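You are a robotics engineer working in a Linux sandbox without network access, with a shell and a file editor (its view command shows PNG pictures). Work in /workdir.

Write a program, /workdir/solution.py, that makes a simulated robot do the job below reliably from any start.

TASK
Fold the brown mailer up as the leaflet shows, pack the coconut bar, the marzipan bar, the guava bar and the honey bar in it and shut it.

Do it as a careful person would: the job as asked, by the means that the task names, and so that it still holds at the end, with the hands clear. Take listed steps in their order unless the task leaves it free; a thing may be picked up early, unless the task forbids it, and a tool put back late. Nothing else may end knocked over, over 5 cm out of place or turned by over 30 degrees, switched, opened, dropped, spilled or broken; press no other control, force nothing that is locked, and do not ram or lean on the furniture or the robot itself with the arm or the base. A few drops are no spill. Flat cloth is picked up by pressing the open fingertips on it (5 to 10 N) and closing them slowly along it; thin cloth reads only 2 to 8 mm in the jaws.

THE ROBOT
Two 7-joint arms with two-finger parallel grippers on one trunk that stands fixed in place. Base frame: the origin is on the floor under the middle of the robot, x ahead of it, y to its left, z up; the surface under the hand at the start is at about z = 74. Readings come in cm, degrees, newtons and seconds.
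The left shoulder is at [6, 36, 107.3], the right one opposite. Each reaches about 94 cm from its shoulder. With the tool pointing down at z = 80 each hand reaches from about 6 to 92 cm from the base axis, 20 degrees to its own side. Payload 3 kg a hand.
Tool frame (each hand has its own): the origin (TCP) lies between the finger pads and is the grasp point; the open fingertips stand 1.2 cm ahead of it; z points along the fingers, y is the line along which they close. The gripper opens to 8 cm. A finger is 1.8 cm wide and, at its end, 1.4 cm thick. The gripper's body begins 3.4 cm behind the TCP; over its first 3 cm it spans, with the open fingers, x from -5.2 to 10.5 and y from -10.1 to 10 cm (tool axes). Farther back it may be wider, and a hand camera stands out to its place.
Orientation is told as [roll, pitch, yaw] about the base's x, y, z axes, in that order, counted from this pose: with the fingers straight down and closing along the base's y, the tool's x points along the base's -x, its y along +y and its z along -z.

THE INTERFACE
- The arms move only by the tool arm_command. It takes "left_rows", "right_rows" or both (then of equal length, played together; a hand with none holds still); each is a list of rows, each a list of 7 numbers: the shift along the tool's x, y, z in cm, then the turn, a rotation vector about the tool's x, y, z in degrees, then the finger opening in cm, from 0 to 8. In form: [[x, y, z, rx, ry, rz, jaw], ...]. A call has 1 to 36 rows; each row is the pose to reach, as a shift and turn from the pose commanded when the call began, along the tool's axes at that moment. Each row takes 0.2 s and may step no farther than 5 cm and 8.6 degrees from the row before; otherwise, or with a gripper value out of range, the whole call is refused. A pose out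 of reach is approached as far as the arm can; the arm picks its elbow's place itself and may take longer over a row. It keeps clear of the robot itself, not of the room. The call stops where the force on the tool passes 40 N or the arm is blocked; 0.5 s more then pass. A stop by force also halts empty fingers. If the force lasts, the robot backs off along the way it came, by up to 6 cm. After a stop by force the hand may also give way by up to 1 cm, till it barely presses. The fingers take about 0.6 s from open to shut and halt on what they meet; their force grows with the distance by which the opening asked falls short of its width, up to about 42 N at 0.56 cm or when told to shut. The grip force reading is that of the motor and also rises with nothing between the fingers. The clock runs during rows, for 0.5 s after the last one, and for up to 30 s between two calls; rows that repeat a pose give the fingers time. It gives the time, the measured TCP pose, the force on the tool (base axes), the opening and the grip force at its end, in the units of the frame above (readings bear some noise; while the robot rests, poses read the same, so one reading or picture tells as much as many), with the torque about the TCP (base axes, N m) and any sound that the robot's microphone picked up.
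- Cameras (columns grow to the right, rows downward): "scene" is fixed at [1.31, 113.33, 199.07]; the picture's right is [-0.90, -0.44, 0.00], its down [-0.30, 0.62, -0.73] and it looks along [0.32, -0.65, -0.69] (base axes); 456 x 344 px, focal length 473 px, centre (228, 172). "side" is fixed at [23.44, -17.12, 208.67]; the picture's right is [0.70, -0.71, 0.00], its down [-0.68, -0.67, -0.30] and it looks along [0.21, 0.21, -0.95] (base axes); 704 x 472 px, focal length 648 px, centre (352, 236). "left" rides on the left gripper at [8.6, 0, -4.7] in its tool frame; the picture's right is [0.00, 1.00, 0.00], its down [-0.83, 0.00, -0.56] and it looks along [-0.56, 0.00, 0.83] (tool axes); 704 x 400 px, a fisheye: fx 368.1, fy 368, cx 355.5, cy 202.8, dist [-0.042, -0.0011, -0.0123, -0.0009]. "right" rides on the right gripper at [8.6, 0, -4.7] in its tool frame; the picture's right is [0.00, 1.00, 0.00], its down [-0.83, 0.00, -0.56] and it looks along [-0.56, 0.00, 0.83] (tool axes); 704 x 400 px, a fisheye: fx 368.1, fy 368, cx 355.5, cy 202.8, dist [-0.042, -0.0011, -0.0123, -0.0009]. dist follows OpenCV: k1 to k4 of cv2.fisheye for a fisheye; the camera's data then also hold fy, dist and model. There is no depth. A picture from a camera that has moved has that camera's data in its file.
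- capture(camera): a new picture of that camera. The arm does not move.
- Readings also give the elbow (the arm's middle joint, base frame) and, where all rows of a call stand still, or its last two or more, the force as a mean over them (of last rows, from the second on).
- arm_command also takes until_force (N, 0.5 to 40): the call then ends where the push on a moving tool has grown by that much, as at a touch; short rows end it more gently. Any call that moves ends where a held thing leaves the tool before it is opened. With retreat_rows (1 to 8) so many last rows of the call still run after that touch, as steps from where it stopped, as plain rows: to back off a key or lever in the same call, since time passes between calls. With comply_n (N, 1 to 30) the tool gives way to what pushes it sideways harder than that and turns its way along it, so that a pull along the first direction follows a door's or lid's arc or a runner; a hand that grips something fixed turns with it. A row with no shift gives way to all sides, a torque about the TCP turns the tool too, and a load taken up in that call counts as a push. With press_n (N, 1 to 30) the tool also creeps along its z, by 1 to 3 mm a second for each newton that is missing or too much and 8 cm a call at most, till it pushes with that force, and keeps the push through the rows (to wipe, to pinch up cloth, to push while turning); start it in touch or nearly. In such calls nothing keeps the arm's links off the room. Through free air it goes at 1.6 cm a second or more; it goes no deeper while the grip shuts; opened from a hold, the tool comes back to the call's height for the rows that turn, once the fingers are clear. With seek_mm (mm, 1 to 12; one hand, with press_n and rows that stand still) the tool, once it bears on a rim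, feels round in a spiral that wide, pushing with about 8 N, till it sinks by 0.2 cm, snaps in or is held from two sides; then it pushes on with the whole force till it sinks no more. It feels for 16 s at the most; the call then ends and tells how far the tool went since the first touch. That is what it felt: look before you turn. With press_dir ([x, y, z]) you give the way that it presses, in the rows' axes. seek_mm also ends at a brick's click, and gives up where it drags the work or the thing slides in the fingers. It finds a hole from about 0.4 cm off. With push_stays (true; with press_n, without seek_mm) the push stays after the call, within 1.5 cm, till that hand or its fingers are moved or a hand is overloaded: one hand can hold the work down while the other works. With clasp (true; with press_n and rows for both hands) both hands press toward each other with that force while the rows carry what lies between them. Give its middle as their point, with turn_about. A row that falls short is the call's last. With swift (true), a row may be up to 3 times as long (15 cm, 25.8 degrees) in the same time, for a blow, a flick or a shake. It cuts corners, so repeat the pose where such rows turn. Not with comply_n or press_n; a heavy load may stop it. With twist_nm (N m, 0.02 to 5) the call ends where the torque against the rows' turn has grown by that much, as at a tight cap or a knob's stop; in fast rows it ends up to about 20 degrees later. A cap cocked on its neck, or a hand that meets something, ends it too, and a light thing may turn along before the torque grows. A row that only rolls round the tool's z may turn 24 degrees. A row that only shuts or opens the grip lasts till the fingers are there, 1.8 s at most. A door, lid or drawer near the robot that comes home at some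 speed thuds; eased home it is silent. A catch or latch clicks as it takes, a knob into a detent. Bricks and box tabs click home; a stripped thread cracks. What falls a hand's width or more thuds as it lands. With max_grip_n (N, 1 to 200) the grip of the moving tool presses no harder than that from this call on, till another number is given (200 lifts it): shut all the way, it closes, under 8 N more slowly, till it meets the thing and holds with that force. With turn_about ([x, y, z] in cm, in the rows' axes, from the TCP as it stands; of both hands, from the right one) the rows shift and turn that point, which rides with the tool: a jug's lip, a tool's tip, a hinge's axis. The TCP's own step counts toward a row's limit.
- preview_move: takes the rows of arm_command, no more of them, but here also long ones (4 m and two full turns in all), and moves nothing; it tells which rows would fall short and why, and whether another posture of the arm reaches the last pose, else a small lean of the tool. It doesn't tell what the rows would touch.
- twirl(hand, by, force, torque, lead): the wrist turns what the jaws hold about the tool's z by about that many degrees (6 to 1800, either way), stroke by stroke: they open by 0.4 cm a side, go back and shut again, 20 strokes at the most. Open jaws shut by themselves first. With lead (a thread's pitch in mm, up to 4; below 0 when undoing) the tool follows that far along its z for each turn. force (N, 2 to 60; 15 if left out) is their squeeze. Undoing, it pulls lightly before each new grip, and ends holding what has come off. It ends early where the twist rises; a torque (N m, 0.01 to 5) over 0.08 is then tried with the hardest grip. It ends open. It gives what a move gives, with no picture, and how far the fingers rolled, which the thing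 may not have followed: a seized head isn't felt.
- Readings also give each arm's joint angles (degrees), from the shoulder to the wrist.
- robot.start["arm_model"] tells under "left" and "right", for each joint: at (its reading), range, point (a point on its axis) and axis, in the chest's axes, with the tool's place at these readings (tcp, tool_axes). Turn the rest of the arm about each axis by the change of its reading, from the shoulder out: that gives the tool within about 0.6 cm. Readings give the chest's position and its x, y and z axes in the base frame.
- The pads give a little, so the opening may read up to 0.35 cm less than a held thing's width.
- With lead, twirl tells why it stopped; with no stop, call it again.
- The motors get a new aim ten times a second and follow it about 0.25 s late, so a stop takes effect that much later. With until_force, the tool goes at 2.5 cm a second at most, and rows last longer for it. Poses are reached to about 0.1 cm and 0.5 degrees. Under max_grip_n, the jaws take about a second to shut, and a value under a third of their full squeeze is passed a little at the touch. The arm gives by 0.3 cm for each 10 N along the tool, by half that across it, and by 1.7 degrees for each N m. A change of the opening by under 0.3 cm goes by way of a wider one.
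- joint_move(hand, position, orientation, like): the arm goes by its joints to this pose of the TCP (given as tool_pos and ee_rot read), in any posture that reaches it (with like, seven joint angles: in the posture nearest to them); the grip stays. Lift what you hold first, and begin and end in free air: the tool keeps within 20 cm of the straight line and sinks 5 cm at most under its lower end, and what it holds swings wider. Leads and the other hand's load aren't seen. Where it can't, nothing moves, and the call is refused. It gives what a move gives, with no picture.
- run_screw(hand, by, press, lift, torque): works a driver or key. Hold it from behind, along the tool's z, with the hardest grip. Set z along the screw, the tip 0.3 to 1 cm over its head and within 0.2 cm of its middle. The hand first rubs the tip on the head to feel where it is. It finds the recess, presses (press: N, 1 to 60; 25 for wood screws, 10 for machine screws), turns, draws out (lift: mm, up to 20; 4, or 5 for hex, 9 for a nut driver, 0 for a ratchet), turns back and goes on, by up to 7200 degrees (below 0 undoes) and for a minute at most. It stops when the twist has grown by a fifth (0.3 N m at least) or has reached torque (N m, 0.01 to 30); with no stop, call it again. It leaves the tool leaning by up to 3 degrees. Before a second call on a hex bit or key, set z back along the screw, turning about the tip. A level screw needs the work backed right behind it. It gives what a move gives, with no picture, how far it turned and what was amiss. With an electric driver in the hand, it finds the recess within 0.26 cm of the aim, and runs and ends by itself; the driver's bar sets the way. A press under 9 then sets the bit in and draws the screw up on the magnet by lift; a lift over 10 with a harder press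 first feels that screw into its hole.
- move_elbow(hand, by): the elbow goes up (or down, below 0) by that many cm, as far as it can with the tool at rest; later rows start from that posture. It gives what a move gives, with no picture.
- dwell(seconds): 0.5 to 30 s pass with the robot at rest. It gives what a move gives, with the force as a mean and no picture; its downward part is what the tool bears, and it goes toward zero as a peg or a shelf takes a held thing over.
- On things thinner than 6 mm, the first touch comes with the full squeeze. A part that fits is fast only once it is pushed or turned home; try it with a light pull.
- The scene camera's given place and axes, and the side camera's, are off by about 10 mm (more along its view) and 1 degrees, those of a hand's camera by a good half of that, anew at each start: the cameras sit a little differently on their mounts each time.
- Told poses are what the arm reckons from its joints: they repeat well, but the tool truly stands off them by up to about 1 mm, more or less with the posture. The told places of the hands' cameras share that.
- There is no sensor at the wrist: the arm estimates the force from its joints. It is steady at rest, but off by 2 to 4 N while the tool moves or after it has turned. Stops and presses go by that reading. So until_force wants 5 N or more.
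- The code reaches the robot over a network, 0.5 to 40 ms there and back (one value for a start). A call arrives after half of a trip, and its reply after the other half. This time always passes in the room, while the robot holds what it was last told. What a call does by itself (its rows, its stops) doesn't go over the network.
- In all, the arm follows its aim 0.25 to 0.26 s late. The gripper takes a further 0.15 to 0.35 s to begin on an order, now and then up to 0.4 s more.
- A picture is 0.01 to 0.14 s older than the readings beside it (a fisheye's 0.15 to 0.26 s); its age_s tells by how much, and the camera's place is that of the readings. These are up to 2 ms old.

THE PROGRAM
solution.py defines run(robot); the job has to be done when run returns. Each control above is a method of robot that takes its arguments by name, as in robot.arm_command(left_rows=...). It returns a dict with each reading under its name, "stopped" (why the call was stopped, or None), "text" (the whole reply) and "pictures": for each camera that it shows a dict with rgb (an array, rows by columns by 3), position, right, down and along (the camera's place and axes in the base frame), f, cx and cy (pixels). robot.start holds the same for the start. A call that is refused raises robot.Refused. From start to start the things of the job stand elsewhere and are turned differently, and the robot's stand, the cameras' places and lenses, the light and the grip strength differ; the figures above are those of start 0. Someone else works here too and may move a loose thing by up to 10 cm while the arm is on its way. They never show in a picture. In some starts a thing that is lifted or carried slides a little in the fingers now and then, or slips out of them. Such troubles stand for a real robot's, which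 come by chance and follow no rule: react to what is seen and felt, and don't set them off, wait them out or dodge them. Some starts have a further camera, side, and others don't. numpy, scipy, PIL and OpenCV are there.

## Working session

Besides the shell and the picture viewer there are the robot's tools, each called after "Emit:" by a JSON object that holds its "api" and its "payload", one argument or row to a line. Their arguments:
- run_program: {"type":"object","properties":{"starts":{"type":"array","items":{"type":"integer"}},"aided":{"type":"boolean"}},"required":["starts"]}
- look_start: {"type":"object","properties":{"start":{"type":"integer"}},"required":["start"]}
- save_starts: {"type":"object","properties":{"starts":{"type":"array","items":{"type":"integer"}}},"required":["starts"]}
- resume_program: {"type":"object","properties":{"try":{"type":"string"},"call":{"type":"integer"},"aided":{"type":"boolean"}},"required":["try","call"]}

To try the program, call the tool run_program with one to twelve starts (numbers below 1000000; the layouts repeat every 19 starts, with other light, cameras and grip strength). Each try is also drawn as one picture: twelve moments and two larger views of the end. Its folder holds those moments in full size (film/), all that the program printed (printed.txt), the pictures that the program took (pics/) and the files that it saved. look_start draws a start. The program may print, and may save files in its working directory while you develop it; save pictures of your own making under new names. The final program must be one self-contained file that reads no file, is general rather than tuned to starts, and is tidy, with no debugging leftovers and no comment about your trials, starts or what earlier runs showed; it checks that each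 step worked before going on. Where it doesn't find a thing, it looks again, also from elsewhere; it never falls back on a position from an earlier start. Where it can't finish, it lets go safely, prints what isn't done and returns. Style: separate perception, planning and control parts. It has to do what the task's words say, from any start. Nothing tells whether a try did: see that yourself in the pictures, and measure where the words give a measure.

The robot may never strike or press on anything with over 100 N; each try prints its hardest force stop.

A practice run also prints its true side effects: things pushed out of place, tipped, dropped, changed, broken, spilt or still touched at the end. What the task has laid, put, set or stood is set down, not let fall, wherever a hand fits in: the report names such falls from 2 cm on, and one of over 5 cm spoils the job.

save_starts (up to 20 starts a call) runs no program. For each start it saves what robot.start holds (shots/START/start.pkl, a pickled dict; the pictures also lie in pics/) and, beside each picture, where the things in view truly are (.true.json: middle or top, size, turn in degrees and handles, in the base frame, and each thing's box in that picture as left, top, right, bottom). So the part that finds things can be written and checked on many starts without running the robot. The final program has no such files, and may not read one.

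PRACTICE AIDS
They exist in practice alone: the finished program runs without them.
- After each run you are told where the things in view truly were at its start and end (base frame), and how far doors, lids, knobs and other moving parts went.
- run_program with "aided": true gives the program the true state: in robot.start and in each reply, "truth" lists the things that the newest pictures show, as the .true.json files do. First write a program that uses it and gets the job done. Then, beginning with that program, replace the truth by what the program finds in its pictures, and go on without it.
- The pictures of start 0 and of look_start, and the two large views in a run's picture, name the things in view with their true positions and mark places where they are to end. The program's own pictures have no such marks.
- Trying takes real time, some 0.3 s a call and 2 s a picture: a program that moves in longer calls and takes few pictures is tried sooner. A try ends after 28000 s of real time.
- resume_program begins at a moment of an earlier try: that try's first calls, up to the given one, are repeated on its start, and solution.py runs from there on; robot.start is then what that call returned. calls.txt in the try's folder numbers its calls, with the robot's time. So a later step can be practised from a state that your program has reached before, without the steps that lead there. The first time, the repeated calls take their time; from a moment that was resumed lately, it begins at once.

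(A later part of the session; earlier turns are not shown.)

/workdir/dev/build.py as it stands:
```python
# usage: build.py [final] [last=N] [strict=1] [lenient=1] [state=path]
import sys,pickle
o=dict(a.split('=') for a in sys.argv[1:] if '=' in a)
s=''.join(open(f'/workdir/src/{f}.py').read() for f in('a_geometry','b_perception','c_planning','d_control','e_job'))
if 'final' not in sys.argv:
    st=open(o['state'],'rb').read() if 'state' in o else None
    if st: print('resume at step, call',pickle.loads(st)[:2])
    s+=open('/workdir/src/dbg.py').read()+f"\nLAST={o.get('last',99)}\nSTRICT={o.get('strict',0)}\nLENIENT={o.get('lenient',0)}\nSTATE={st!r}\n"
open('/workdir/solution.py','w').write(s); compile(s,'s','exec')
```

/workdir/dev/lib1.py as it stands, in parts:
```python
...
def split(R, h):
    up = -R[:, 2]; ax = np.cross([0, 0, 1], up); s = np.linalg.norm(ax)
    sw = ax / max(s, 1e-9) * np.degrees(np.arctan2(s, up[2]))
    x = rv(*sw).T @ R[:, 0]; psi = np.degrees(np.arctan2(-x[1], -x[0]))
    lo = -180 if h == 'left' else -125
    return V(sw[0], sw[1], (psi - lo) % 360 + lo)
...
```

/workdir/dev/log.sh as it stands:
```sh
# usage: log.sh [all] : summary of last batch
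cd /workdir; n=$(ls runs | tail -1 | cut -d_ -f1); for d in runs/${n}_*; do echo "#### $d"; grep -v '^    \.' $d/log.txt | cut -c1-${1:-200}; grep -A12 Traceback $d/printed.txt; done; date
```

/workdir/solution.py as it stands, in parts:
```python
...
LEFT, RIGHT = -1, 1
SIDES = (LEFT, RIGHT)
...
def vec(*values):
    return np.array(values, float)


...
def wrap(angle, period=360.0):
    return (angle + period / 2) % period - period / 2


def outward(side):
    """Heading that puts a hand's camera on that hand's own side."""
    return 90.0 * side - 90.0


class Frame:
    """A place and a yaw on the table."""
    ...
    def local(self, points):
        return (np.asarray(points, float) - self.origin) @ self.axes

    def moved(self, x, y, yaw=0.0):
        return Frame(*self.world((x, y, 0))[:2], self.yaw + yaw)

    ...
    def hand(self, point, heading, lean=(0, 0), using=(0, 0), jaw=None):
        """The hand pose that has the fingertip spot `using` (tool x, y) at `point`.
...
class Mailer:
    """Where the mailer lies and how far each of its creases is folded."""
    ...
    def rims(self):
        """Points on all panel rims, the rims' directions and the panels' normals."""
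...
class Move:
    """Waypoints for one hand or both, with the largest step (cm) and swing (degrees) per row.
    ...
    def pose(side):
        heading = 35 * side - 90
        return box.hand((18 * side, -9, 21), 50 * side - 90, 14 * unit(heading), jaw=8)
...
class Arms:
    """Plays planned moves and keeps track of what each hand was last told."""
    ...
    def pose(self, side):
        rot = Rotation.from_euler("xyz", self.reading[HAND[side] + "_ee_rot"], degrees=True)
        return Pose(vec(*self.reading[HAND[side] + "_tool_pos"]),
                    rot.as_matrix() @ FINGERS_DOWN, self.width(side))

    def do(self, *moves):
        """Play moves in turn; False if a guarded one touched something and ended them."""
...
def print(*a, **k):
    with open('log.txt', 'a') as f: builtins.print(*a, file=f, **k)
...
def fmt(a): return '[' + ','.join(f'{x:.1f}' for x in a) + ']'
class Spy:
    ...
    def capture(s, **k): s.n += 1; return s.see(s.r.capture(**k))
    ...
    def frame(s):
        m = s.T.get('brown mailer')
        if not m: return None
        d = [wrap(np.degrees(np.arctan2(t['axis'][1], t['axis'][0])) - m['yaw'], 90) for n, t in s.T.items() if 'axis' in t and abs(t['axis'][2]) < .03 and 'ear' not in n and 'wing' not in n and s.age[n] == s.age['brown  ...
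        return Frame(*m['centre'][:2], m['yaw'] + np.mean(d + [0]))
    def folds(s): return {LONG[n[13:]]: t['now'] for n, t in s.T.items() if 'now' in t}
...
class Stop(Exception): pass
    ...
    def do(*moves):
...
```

```bash
cd /workdir && sh dev/log.sh 420 | sed 's/: the force on.*//'
```

```text
#### runs/047_start0
(0, 4, 22) 0,2,1@0.02 1,0,6@0.20 2,-1,11@0.39 4,-2,17@0.58 5,-4,22@0.77 6,-5,25@0.92 6,-5,25@0.92 6,-5,25@0.92 6,-5,25@0.92 5,-5,25@0.92 [0.0,0.1,0.0] 74.1
(0, 4, 22) 0,2,-1@0.05 2,0,4@0.23 3,-2,10@0.41 5,-4,16@0.60 6,-6,22@0.80 7,-7,25@0.94 7,-6,25@0.94 7,-7,25@0.94 7,-6,25@0.94 6,-6,25@0.94 [0.0,0.1,0.0] 74.1
(2, 0, 22) -1,3,3@0.00 1,0,9@0.19 3,-2,15@0.38 4,-4,20@0.57 4,-3,26@0.76 5,-4,28@0.91 5,-4,28@0.91 5,-4,28@0.91 5,-4,27@0.91 5,-4,27@0.91 [-0.1,0.1,0.0] 74.1
(2, 4, 0) 3,2,2@0.06 2,1,5@0.23 3,-1,10@0.42 5,-3,15@0.62 6,-4,20@0.81 7,-5,23@0.96 6,-5,23@0.96 6,-5,23@0.96 6,-5,23@0.96 6,-5,22@0.96 [-0.1,0.2,0.0] 74.1
  !! 61 ['stopped in row 1 (left hand)
(10, (0.2, 0)) -1,1,6/3,-1,8@0.35 -2,0,9/-1,-1,8@0.37 -6,0,9/-2,0,8@0.35 -5,-1,9/-3,0,8@0.36 -5,-2,9/-2,-2,10@0.33 -5,-2,9/-2,-1,11@0.36 STOP [0.9,0.1,0.6] 74.2
  !! 68 ['stopped in row 1 (left hand)
(10, (0.2, 0)) 0,0,10/-1,-1,10@0.36 -4,-2,13/-5,-1,11@0.36 STOP [0.1,0.1,-0.0] 74.2
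  !! 72 ['stopped in row 4 (right hand)
Traceback (most recent call last):
  File "solution.py", line 1469, in run
    a.do(Move(P(0,6)),Move(P(0,1.5),settle=True),Move(P(0,-.05),step=.5)); tr((yaw,d),[P(k,-.05) for k in range(10)]); a.do(Move(P(9,4)))
    ~~~~^^^^^^^^^^^^^^^^^^^^^^^^^^^^^^^^^^^^^^^^^^^^^^^^^^^^^^^^^^^^^^^^^
  File "solution.py", line 1024, in do
    if not self._play(self._rows(move), move.options):
           ~~~~~~~~~~^^^^^^^^^^^^^^^^^^^^^^^^^^^^^^^^
  File "solution.py", line 1068, in _play
    raise Trouble("the arm was stopped: " + stopped)
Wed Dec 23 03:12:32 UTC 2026
```

```bash
cd /workdir && python3 dev/build.py && cat >> solution.py <<'E'
def run(robot):
    spy=Spy(robot); a=Arms(spy); spy.capture(camera='scene')
    def P(C,z,r,lean,jaw): return {s:C.hand((r*s,0,z),outward(s),(lean[0]*s,lean[1]),(.9,0 if not lean[1] else -s*1.4),jaw) for s in SIDES}
    def leg(d,z=0,step=.8,r=10,lean=(15,0),jaw=0):
        F0=spy.frame(); C=Frame(*F0.moved(0,3.2).xy,-90-d[2]/2); G=Frame(*C.xy+d[:2],-90+d[2]/2); Q=lambda C,z:P(C,z,r,lean,jaw); res='ok'
        try:
            a.do(Move(Q(C,1.5),settle=True),Move(Q(C,z),step=.5,wait=1))
            a.do(Move({s:[Q(Frame(*C.xy+f*vec(*d[:2]),C.yaw+f*d[2]),z)[s] for f in(.25,.5,.75,1)] for s in SIDES},step=step,swing=3.6))
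        except Trouble as t: res='STOP'+str(t).split('(')[1][0]
        F=spy.frame()
        print(fmt([*C.xy,F0.yaw]),d,r,lean,res,'over %.1f'%(25-Mailer(F).rims()[0][:,0].min()),'blank',fmt([*F.moved(0,3.2).xy-C.xy,F.yaw-F0.yaw]),'tips',*[fmt(F.local(a.pose(s).pos+a.pose(s).rot@vec(.9,0,1.2))[:2]) for s in SIDES])
        a.do(Move({s:a.aim[s]._replace(pos=a.aim[s].pos+(0,0,1.5)) for s in SIDES}))
    for d in [(3,0,0)]*5+[(0,5,0)]+[(-2,0,0),(0,4,0),(2,0,0),(0,-4,0)]+[(0,0,-40)]*4: leg(d)
    for d in [(-8,0,0),(-6,0,0),(0,5,0),(0,-5,0)]: leg(d)
    for d in [(0,5,0),(0,-5,0)]: leg(d,r=7.5,lean=(20,0))
    for d in [(0,5,0),(0,-5,0)]: leg(d,lean=(15,8))
E
```

```text
(no output)
```

Emit:
{"api": "resume_program", "payload": {
  "try": "046_start2",
  "call": 23,
  "aided": true
}}

```text
start 2: the program crashed; ended at 42 s after 5 calls; force stops 1, the hardest at 40 N; side effects: none; picture: runs/048_start2/film.png
truly, at the start (base frame, cm): brown mailer middle [41.3, -8.8, 74.1], turned 48.0 degrees; coconut bar middle [45.4, 18.2, 74.8], turned -131.0 degrees; brown mailer inside top [41.0, -8.5, 74.3], turned 48.0 degrees; marzipan bar middle [42.6, 32.0, 74.8], turned -54.0 degrees; guava bar middle [33.6, -31.0, 74.8], turned 166.0 degrees; honey bar middle [44.3, -29.1, 74.8], turned -20.0 degrees; brown mailer right inner wall middle [53.3, 4.3, 74.1], turned to 0.0 degrees (shut 90.0, open 0.0); brown mailer right wall top middle [51.5, 2.3, 74.1], turned to -0.0 degrees (shut 90.0, open 0.0); brown mailer right back ear middle [43.7, 4.9, 74.1], turned to 0.0 degrees (shut 90.0, open 0.0); brown mailer right outer wall middle [49.6, 0.3, 74.1], turned to -0.0 degrees (shut 90.0, open 0.0); brown mailer right lid wing middle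 [37.2, 9.1, 74.1], turned to 0.0 degrees (shut 90.0, open 0.0); brown mailer left front ear middle [38.9, -22.5, 74.1], turned to -0.0 degrees (shut 90.0, open 0.0); brown mailer front wall middle [46.9, -13.9, 74.1], turned to 0.0 degrees (shut 90.0, open 0.0); brown mailer right front ear middle [54.7, -5.2, 74.1], turned to -0.0 degrees (shut 90.0, open 0.0); brown mailer left outer wall middle [33.0, -17.9, 74.1], turned to -0.0 degrees (shut 90.0, open 0.0); brown mailer left wall top middle [31.1, -19.9, 74.1], turned to 0.0 degrees (shut 90.0, open 0.0)
truly, at the end (base frame, cm): brown mailer middle [41.9, -8.9, 74.2], turned 46.0 degrees; coconut bar middle [51.5, 33.4, 74.8], turned 1.0 degrees; brown mailer inside top [41.6, -8.6, 74.3], turned 46.0 degrees; marzipan bar middle [42.6, 32.0, 74.8], turned -54.0 degrees; guava bar middle [33.6, -31.0, 74.8], turned 166.0 degrees; honey bar middle [44.3, -29.1, 74.8], turned -20.0 degrees; brown mailer right back ear middle [44.5, 4.7, 74.2], turned to 0.3 degrees (shut 90.0, open 0.0); brown mailer left outer wall middle [33.4, -17.8, 74.2], turned to 0.5 degrees (shut 90.0, open 0.0); brown mailer left front ear middle [39.2, -22.5, 74.2], turned to 0.6 degrees (shut 90.0, open 0.0); brown mailer right lid wing middle [38.1, 9.1, 74.2], turned to 0.6 degrees (shut 90.0, open 0.0); brown mailer back wall middle [36.4, -3.7, 74.2], turned to -0.1 degrees (shut 90.0, open 0.0); brown mailer front wall middle [47.4, -14.1, 74.2], turned to 0.3 degrees (shut 90.0, open 0.0); brown mailer lid middle [31.0, 1.5, 74.2], turned to 0.1 degrees (shut 90.0, open 0.0); brown mailer left wall top middle [31.5, -19.8, 74.2], turned to -0.0 degrees (shut 90.0, open 0.0); brown mailer left inner wall middle [29.6, -21.8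, 74.2], turned to -0.0 degrees (shut 90.0, open 0.0); brown mailer right outer wall middle [50.4, 0.0, 74.2], turned to 0.1 degrees (shut 90.0, open 0.0)
truly, parts that move: brown mailer right inner wall turns from 90 (shut) to 0 (open) degrees: 0 at the start, 0 to 0 on the way, 0 at the end; brown mailer right wall top turns from 90 (shut) to 0 (open) degrees: -0 at the start, -0 to -0 on the way, -0 at the end; brown mailer right back ear turns from 90 (shut) to 0 (open) degrees: 0 at the start, 0 to 0.3 on the way, 0.3 at the end; brown mailer right outer wall turns from 90 (shut) to 0 (open) degrees: -0 at the start, -0 to 0.1 on the way, 0.1 at the end; brown mailer right lid wing turns from 90 (shut) to 0 (open) degrees: 0 at the start, 0 to 0.6 on the way, 0.6 at the end; brown mailer left front ear turns from 90 (shut) to 0 (open) degrees: -0 at the start, -0 to 0.6 on the way, 0.6 at the end; brown mailer front wall turns from 90 (shut) to 0 (open) degrees: 0 at the start, 0 to 0.3 on the way, 0.3 at the end; brown mailer right front ear turns from 90 (shut) to 0 (open) degrees: -0 at the start, -0 to -0 on the way, -0 at the end
Traceback (most recent call last):
  File "solution.py", line 1465, in run
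    for d in [(3,0,0)]*5+[(0,5,0)]+[(-2,0,0),(0,4,0),(2,0,0),(0,-4,0)]+[(0,0,-40)]*4: leg(d)
                                                                                      ~~~^^^
  File "solution.py", line 1464, in leg
    a.do(Move({s:a.aim[s]._replace(pos=a.aim[s].pos+(0,0,1.5)) for s in SIDES}))
    ~~~~^^^^^^^^^^^^^^^^^^^^^^^^^^^^^^^^^^^^^^^^^^^^^^^^^^^^^^^^^^^^^^^^^^^^^^^^
  File "solution.py", line 1024, in do
    if not self._play(self._rows(move), move.options):
           ~~~~~~~~~~^^^^^^^^^^^^^^^^^^^^^^^^^^^^^^^^
  File "solution.py", line 1068, in _play
    raise Trouble("the arm was stopped: " + stopped)
<run_path>.Trouble: the arm was stopped: stopped in row 1 (left hand): the arm was blocked (arm near the other arm); the commanded pose is now the measured one
```

```bash
cd /workdir && sh dev/log.sh 420 | grep -v '!!'
```

```text
#### runs/048_start2
[38.9,-6.6,47.5] (3, 0, 0) 10 (15, 0) STOPr over 5.4 blank [0.5,-0.1,-0.8] tips [7.2,10.1] [-7.4,-3.7]
Traceback (most recent call last):
  File "solution.py", line 1465, in run
    for d in [(3,0,0)]*5+[(0,5,0)]+[(-2,0,0),(0,4,0),(2,0,0),(0,-4,0)]+[(0,0,-40)]*4: leg(d)
                                                                                      ~~~^^^
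  File "solution.py", line 1464, in leg
    a.do(Move({s:a.aim[s]._replace(pos=a.aim[s].pos+(0,0,1.5)) for s in SIDES}))
    ~~~~^^^^^^^^^^^^^^^^^^^^^^^^^^^^^^^^^^^^^^^^^^^^^^^^^^^^^^^^^^^^^^^^^^^^^^^^
  File "solution.py", line 1024, in do
    if not self._play(self._rows(move), move.options):
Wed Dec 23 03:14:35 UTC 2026
```

```bash
cd /workdir && python3 dev/build.py && cat >> solution.py <<'E'
def run(robot):
    spy=Spy(robot); a=Arms(spy); spy.capture(camera='scene')
    print(a.reading['left_elbow'],a.reading['right_elbow'])
    a.do(Move({LEFT:Frame(45,30,-90).hand((0,0,25),-180),RIGHT:a.aim[1]._replace(jaw=8)},settle=True))
    def leg(d,z=0,step=.8,lean=10,jaw=8):
        F0=spy.frame(); C=Frame(*F0.moved(0,3.2).xy,-135-d[2]/2); Q=lambda C,z:C.hand((0,0,z),0,(lean,0),(.9,0),jaw); res='ok'
        try:
            a.do(Move({1:Q(C,1.5)},settle=True),Move({1:Q(C,z)},step=.5,wait=1))
            a.do(Move({1:[Q(Frame(*C.xy+f*vec(*d[:2]),C.yaw+f*d[2]),z) for f in np.linspace(0,1,9)[1:]]},step=step,swing=5))
        except Trouble as t: res='STOP'+str(t).split('(')[0][-4:]
        F=spy.frame()
        print(fmt([*C.xy,F0.yaw]),d,lean,z,res,'over %.1f'%(25-Mailer(F).rims()[0][:,0].min()),'blank',fmt([*F.moved(0,3.2).xy-C.xy,wrap(F.yaw-F0.yaw)]),spy.T['brown mailer']['centre'][2],max(spy.folds().values()))
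        a.do(Move({1:a.aim[1]._replace(pos=a.aim[1].pos+(0,0,1.5))}))
    for d in [(3,0,0)]*4+[(0,5,0)]: leg(d)
    for i in range(12):
        if spy.frame().moved(0,3.2).xy[0]<47.5: leg((3,0,0),lean=(0,5,20)[i%3])
    for d in [(-2,0,0),(0,4,0),(2,0,0),(0,-4,0)]+[(0,0,-80)]*2: leg(d)
    for d in [(-8,0,0),(-8,0,0),(-4,0,0),(0,5,0),(0,-5,0)]: leg(d)
E
```

```text
(no output)
```

Emit:
{"api": "resume_program", "payload": {
  "try": "046_start2",
  "call": 23,
  "aided": true
}}

```text
start 2: the program ran to its end; ended at 176 s after 98 calls; force stops 12, the hardest at 40 N; side effects: none; picture: runs/049_start2/film.png
truly, at the start (base frame, cm): brown mailer middle [41.3, -8.8, 74.1], turned 48.0 degrees; coconut bar middle [45.4, 18.2, 74.8], turned -131.0 degrees; brown mailer inside top [41.0, -8.5, 74.3], turned 48.0 degrees; marzipan bar middle [42.6, 32.0, 74.8], turned -54.0 degrees; guava bar middle [33.6, -31.0, 74.8], turned 166.0 degrees; honey bar middle [44.3, -29.1, 74.8], turned -20.0 degrees; brown mailer right inner wall middle [53.3, 4.3, 74.1], turned to 0.0 degrees (shut 90.0, open 0.0); brown mailer right wall top middle [51.5, 2.3, 74.1], turned to -0.0 degrees (shut 90.0, open 0.0); brown mailer right back ear middle [43.7, 4.9, 74.1], turned to 0.0 degrees (shut 90.0, open 0.0); brown mailer right outer wall middle [49.6, 0.3, 74.1], turned to -0.0 degrees (shut 90.0, open 0.0); brown mailer right lid wing middle [37.2, 9.1, 74.1], turned to 0.0 degrees (shut 90.0, open 0.0); brown mailer left front ear middle [38.9, -22.5, 74.1], turned to -0.0 degrees (shut 90.0, open 0.0); brown mailer front wall middle [46.9, -13.9, 74.1], turned to 0.0 degrees (shut 90.0, open 0.0); brown mailer right front ear middle [54.7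, -5.2, 74.1], turned to -0.0 degrees (shut 90.0, open 0.0); brown mailer left outer wall middle [33.0, -17.9, 74.1], turned to -0.0 degrees (shut 90.0, open 0.0); brown mailer left wall top middle [31.1, -19.9, 74.1], turned to 0.0 degrees (shut 90.0, open 0.0)
truly, at the end (base frame, cm): brown mailer middle [36.1, -9.4, 74.1], turned 31.0 degrees; coconut bar middle [51.5, 33.4, 74.8], turned 1.0 degrees; brown mailer inside top [35.9, -9.1, 74.3], turned 31.0 degrees; marzipan bar middle [42.6, 32.0, 74.8], turned -54.0 degrees; guava bar middle [33.6, -31.0, 74.8], turned 166.0 degrees; honey bar middle [44.3, -29.1, 74.8], turned -20.0 degrees; brown mailer back wall middle [32.2, -2.9, 74.1], turned to -0.0 degrees (shut 90.0, open 0.0); brown mailer front wall middle [40.0, -15.9, 74.2], turned to 0.2 degrees (shut 90.0, open 0.0); brown mailer left outer wall middle [25.6, -15.8, 74.2], turned to 0.0 degrees (shut 90.0, open 0.0); brown mailer left back ear middle [22.2, -9.1, 74.2], turned to 0.2 degrees (shut 90.0, open 0.0); brown mailer right outer wall middle [46.6, -3.0, 74.2], turned to 0.0 degrees (shut 90.0, open 0.0); brown mailer lid middle [28.3, 3.5, 74.2], turned to 0.0 degrees (shut 90.0, open 0.0); brown mailer right back ear middle [42.3, 3.1, 74.2], turned to 0.2 degrees (shut 90.0, open 0.0); brown mailer left front ear middle [30.0, -21.9, 74.2], turned to 0.0 degrees (shut 90.0, open 0.0); brown mailer left wall top middle [23.2, -17.2, 74.2], turned to -0.0 degrees (shut 90.0, open 0.0); brown mailer right front ear middle [50.0, -9.7, 74.2], turned to 0.0 degrees (shut 90.0, open 0.0)
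truly, parts that move: brown mailer right inner wall turns from 90 (shut) to 0 (open) degrees: 0 at the start, 0 to 0 on the way, 0 at the end; brown mailer right wall top turns from 90 (shut) to 0 (open) degrees: -0 at the start, -0 to -0 on the way, 0 at the end; brown mailer right back ear turns from 90 (shut) to 0 (open) degrees: 0 at the start, 0 to 0.2 on the way, 0.2 at the end; brown mailer right outer wall turns from 90 (shut) to 0 (open) degrees: -0 at the start, -0 to 0.1 on the way, 0 at the end; brown mailer right lid wing turns from 90 (shut) to 0 (open) degrees: 0 at the start, 0 to 0.2 on the way, 0.1 at the end; brown mailer left front ear turns from 90 (shut) to 0 (open) degrees: -0 at the start, -0 to -0 on the way, 0 at the end; brown mailer front wall turns from 90 (shut) to 0 (open) degrees: 0 at the start, 0 to 0.2 on the way, 0.2 at the end; brown mailer right front ear turns from 90 (shut) to 0 (open) degrees: -0 at the start, -0 to -0 on the way, 0 at the end
```

```bash
cd /workdir && sh dev/log.sh 420 | grep -v '!!'
```

```text
#### runs/049_start2
[15.1, 22.6, 135.71] [15.49, -29.19, 137.8]
[38.9,-6.6,47.5] (3, 0, 0) 10 0 STOPw 5  over 5.5 blank [0.6,0.1,-0.1] 74.1 0.1
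[39.5,-6.5,47.5] (3, 0, 0) 10 0 STOPw 3  over 5.3 blank [0.2,0.1,0.0] 74.1 0.1
[39.7,-6.4,47.5] (3, 0, 0) 10 0 STOPw 3  over 5.1 blank [0.2,0.0,-0.1] 74.1 0.1
[39.9,-6.4,47.4] (3, 0, 0) 10 0 STOPw 7  over 3.8 blank [1.3,0.2,0.1] 74.1 0.1
[41.2,-6.2,47.5] (0, 5, 0) 10 0 STOPw 4  over 3.6 blank [0.2,1.0,-0.1] 74.1 0.2
[41.4,-5.2,47.4] (3, 0, 0) 0 0 STOPw 5  over 3.1 blank [0.6,0.2,0.5] 74.1 0.2
[42.0,-5.1,47.9] (3, 0, 0) 5 0 STOPw 4  over 2.5 blank [0.6,0.1,0.0] 74.1 0.2
[42.6,-5.0,47.9] (3, 0, 0) 20 0 ok over 0.4 blank [2.1,0.2,0.0] 74.1 0.2
[44.7,-4.8,47.9] (3, 0, 0) 0 0 STOPw 2  over 0.3 blank [0.1,0.0,0.0] 74.1 0.2
[44.8,-4.8,47.9] (3, 0, 0) 5 0 STOPw 3  over 0.1 blank [0.2,0.0,0.0] 74.2 0.2
[45.0,-4.8,47.9] (3, 0, 0) 20 0 ok over -1.9 blank [2.0,0.3,0.0] 74.1 0.2
[47.1,-4.5,47.9] (3, 0, 0) 0 0 STOPw 3  over -2.2 blank [0.2,0.1,0.0] 74.1 0.2
[47.3,-4.4,47.9] (3, 0, 0) 5 0 STOPw 4  over -2.9 blank [0.7,0.0,0.0] 74.1 0.2
[48.0,-4.4,47.9] (-2, 0, 0) 10 0 ok over -1.5 blank [-1.4,-0.1,0.0] 74.1 0.2
[46.6,-4.5,47.9] (0, 4, 0) 10 0 ok over -2.0 blank [0.5,3.0,0.0] 74.1 0.2
[47.0,-1.5,48.2] (2, 0, 0) 10 0 ok over -3.4 blank [1.5,0.1,0.0] 74.1 0.2
[48.5,-1.4,48.2] (0, -4, 0) 10 0 ok over -3.3 blank [-0.1,-2.4,-0.3] 74.1 0.2
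[48.4,-3.9,47.9] (0, 0, -80) 10 0 ok over -4.1 blank [-0.3,-0.4,-8.1] 74.1 0.2
[48.1,-4.2,39.8] (0, 0, -80) 10 0 ok over -4.1 blank [-0.4,-0.5,-7.1] 74.1 0.2
[47.7,-4.8,32.6] (-8, 0, 0) 10 0 ok over 1.1 blank [-5.3,-0.1,-0.7] 74.1 0.2
[42.4,-4.9,32.0] (-8, 0, 0) 10 0 ok over 6.2 blank [-5.3,-0.1,-0.8] 74.1 0.2
[37.0,-5.1,31.1] (-4, 0, 0) 10 0 ok over 9.0 blank [-2.7,0.0,0.0] 74.1 0.2
[34.3,-5.2,31.1] (0, 5, 0) 10 0 STOPw 5  over 8.9 blank [0.1,1.5,-0.4] 74.1 0.2
[34.5,-3.6,30.7] (0, -5, 0) 10 0 ok over 9.0 blank [-0.0,-2.9,0.7] 74.1 0.2
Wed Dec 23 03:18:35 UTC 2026
```

```bash
cd /workdir && ls && wc -l src/*.py
```

```text
dev
pics
runs
shots
solution.py
src
start0
v
  179 src/a_geometry.py
  263 src/b_perception.py
  523 src/c_planning.py
  119 src/d_control.py
   79 src/dbg.py
  284 src/e_job.py
 1447 total
```

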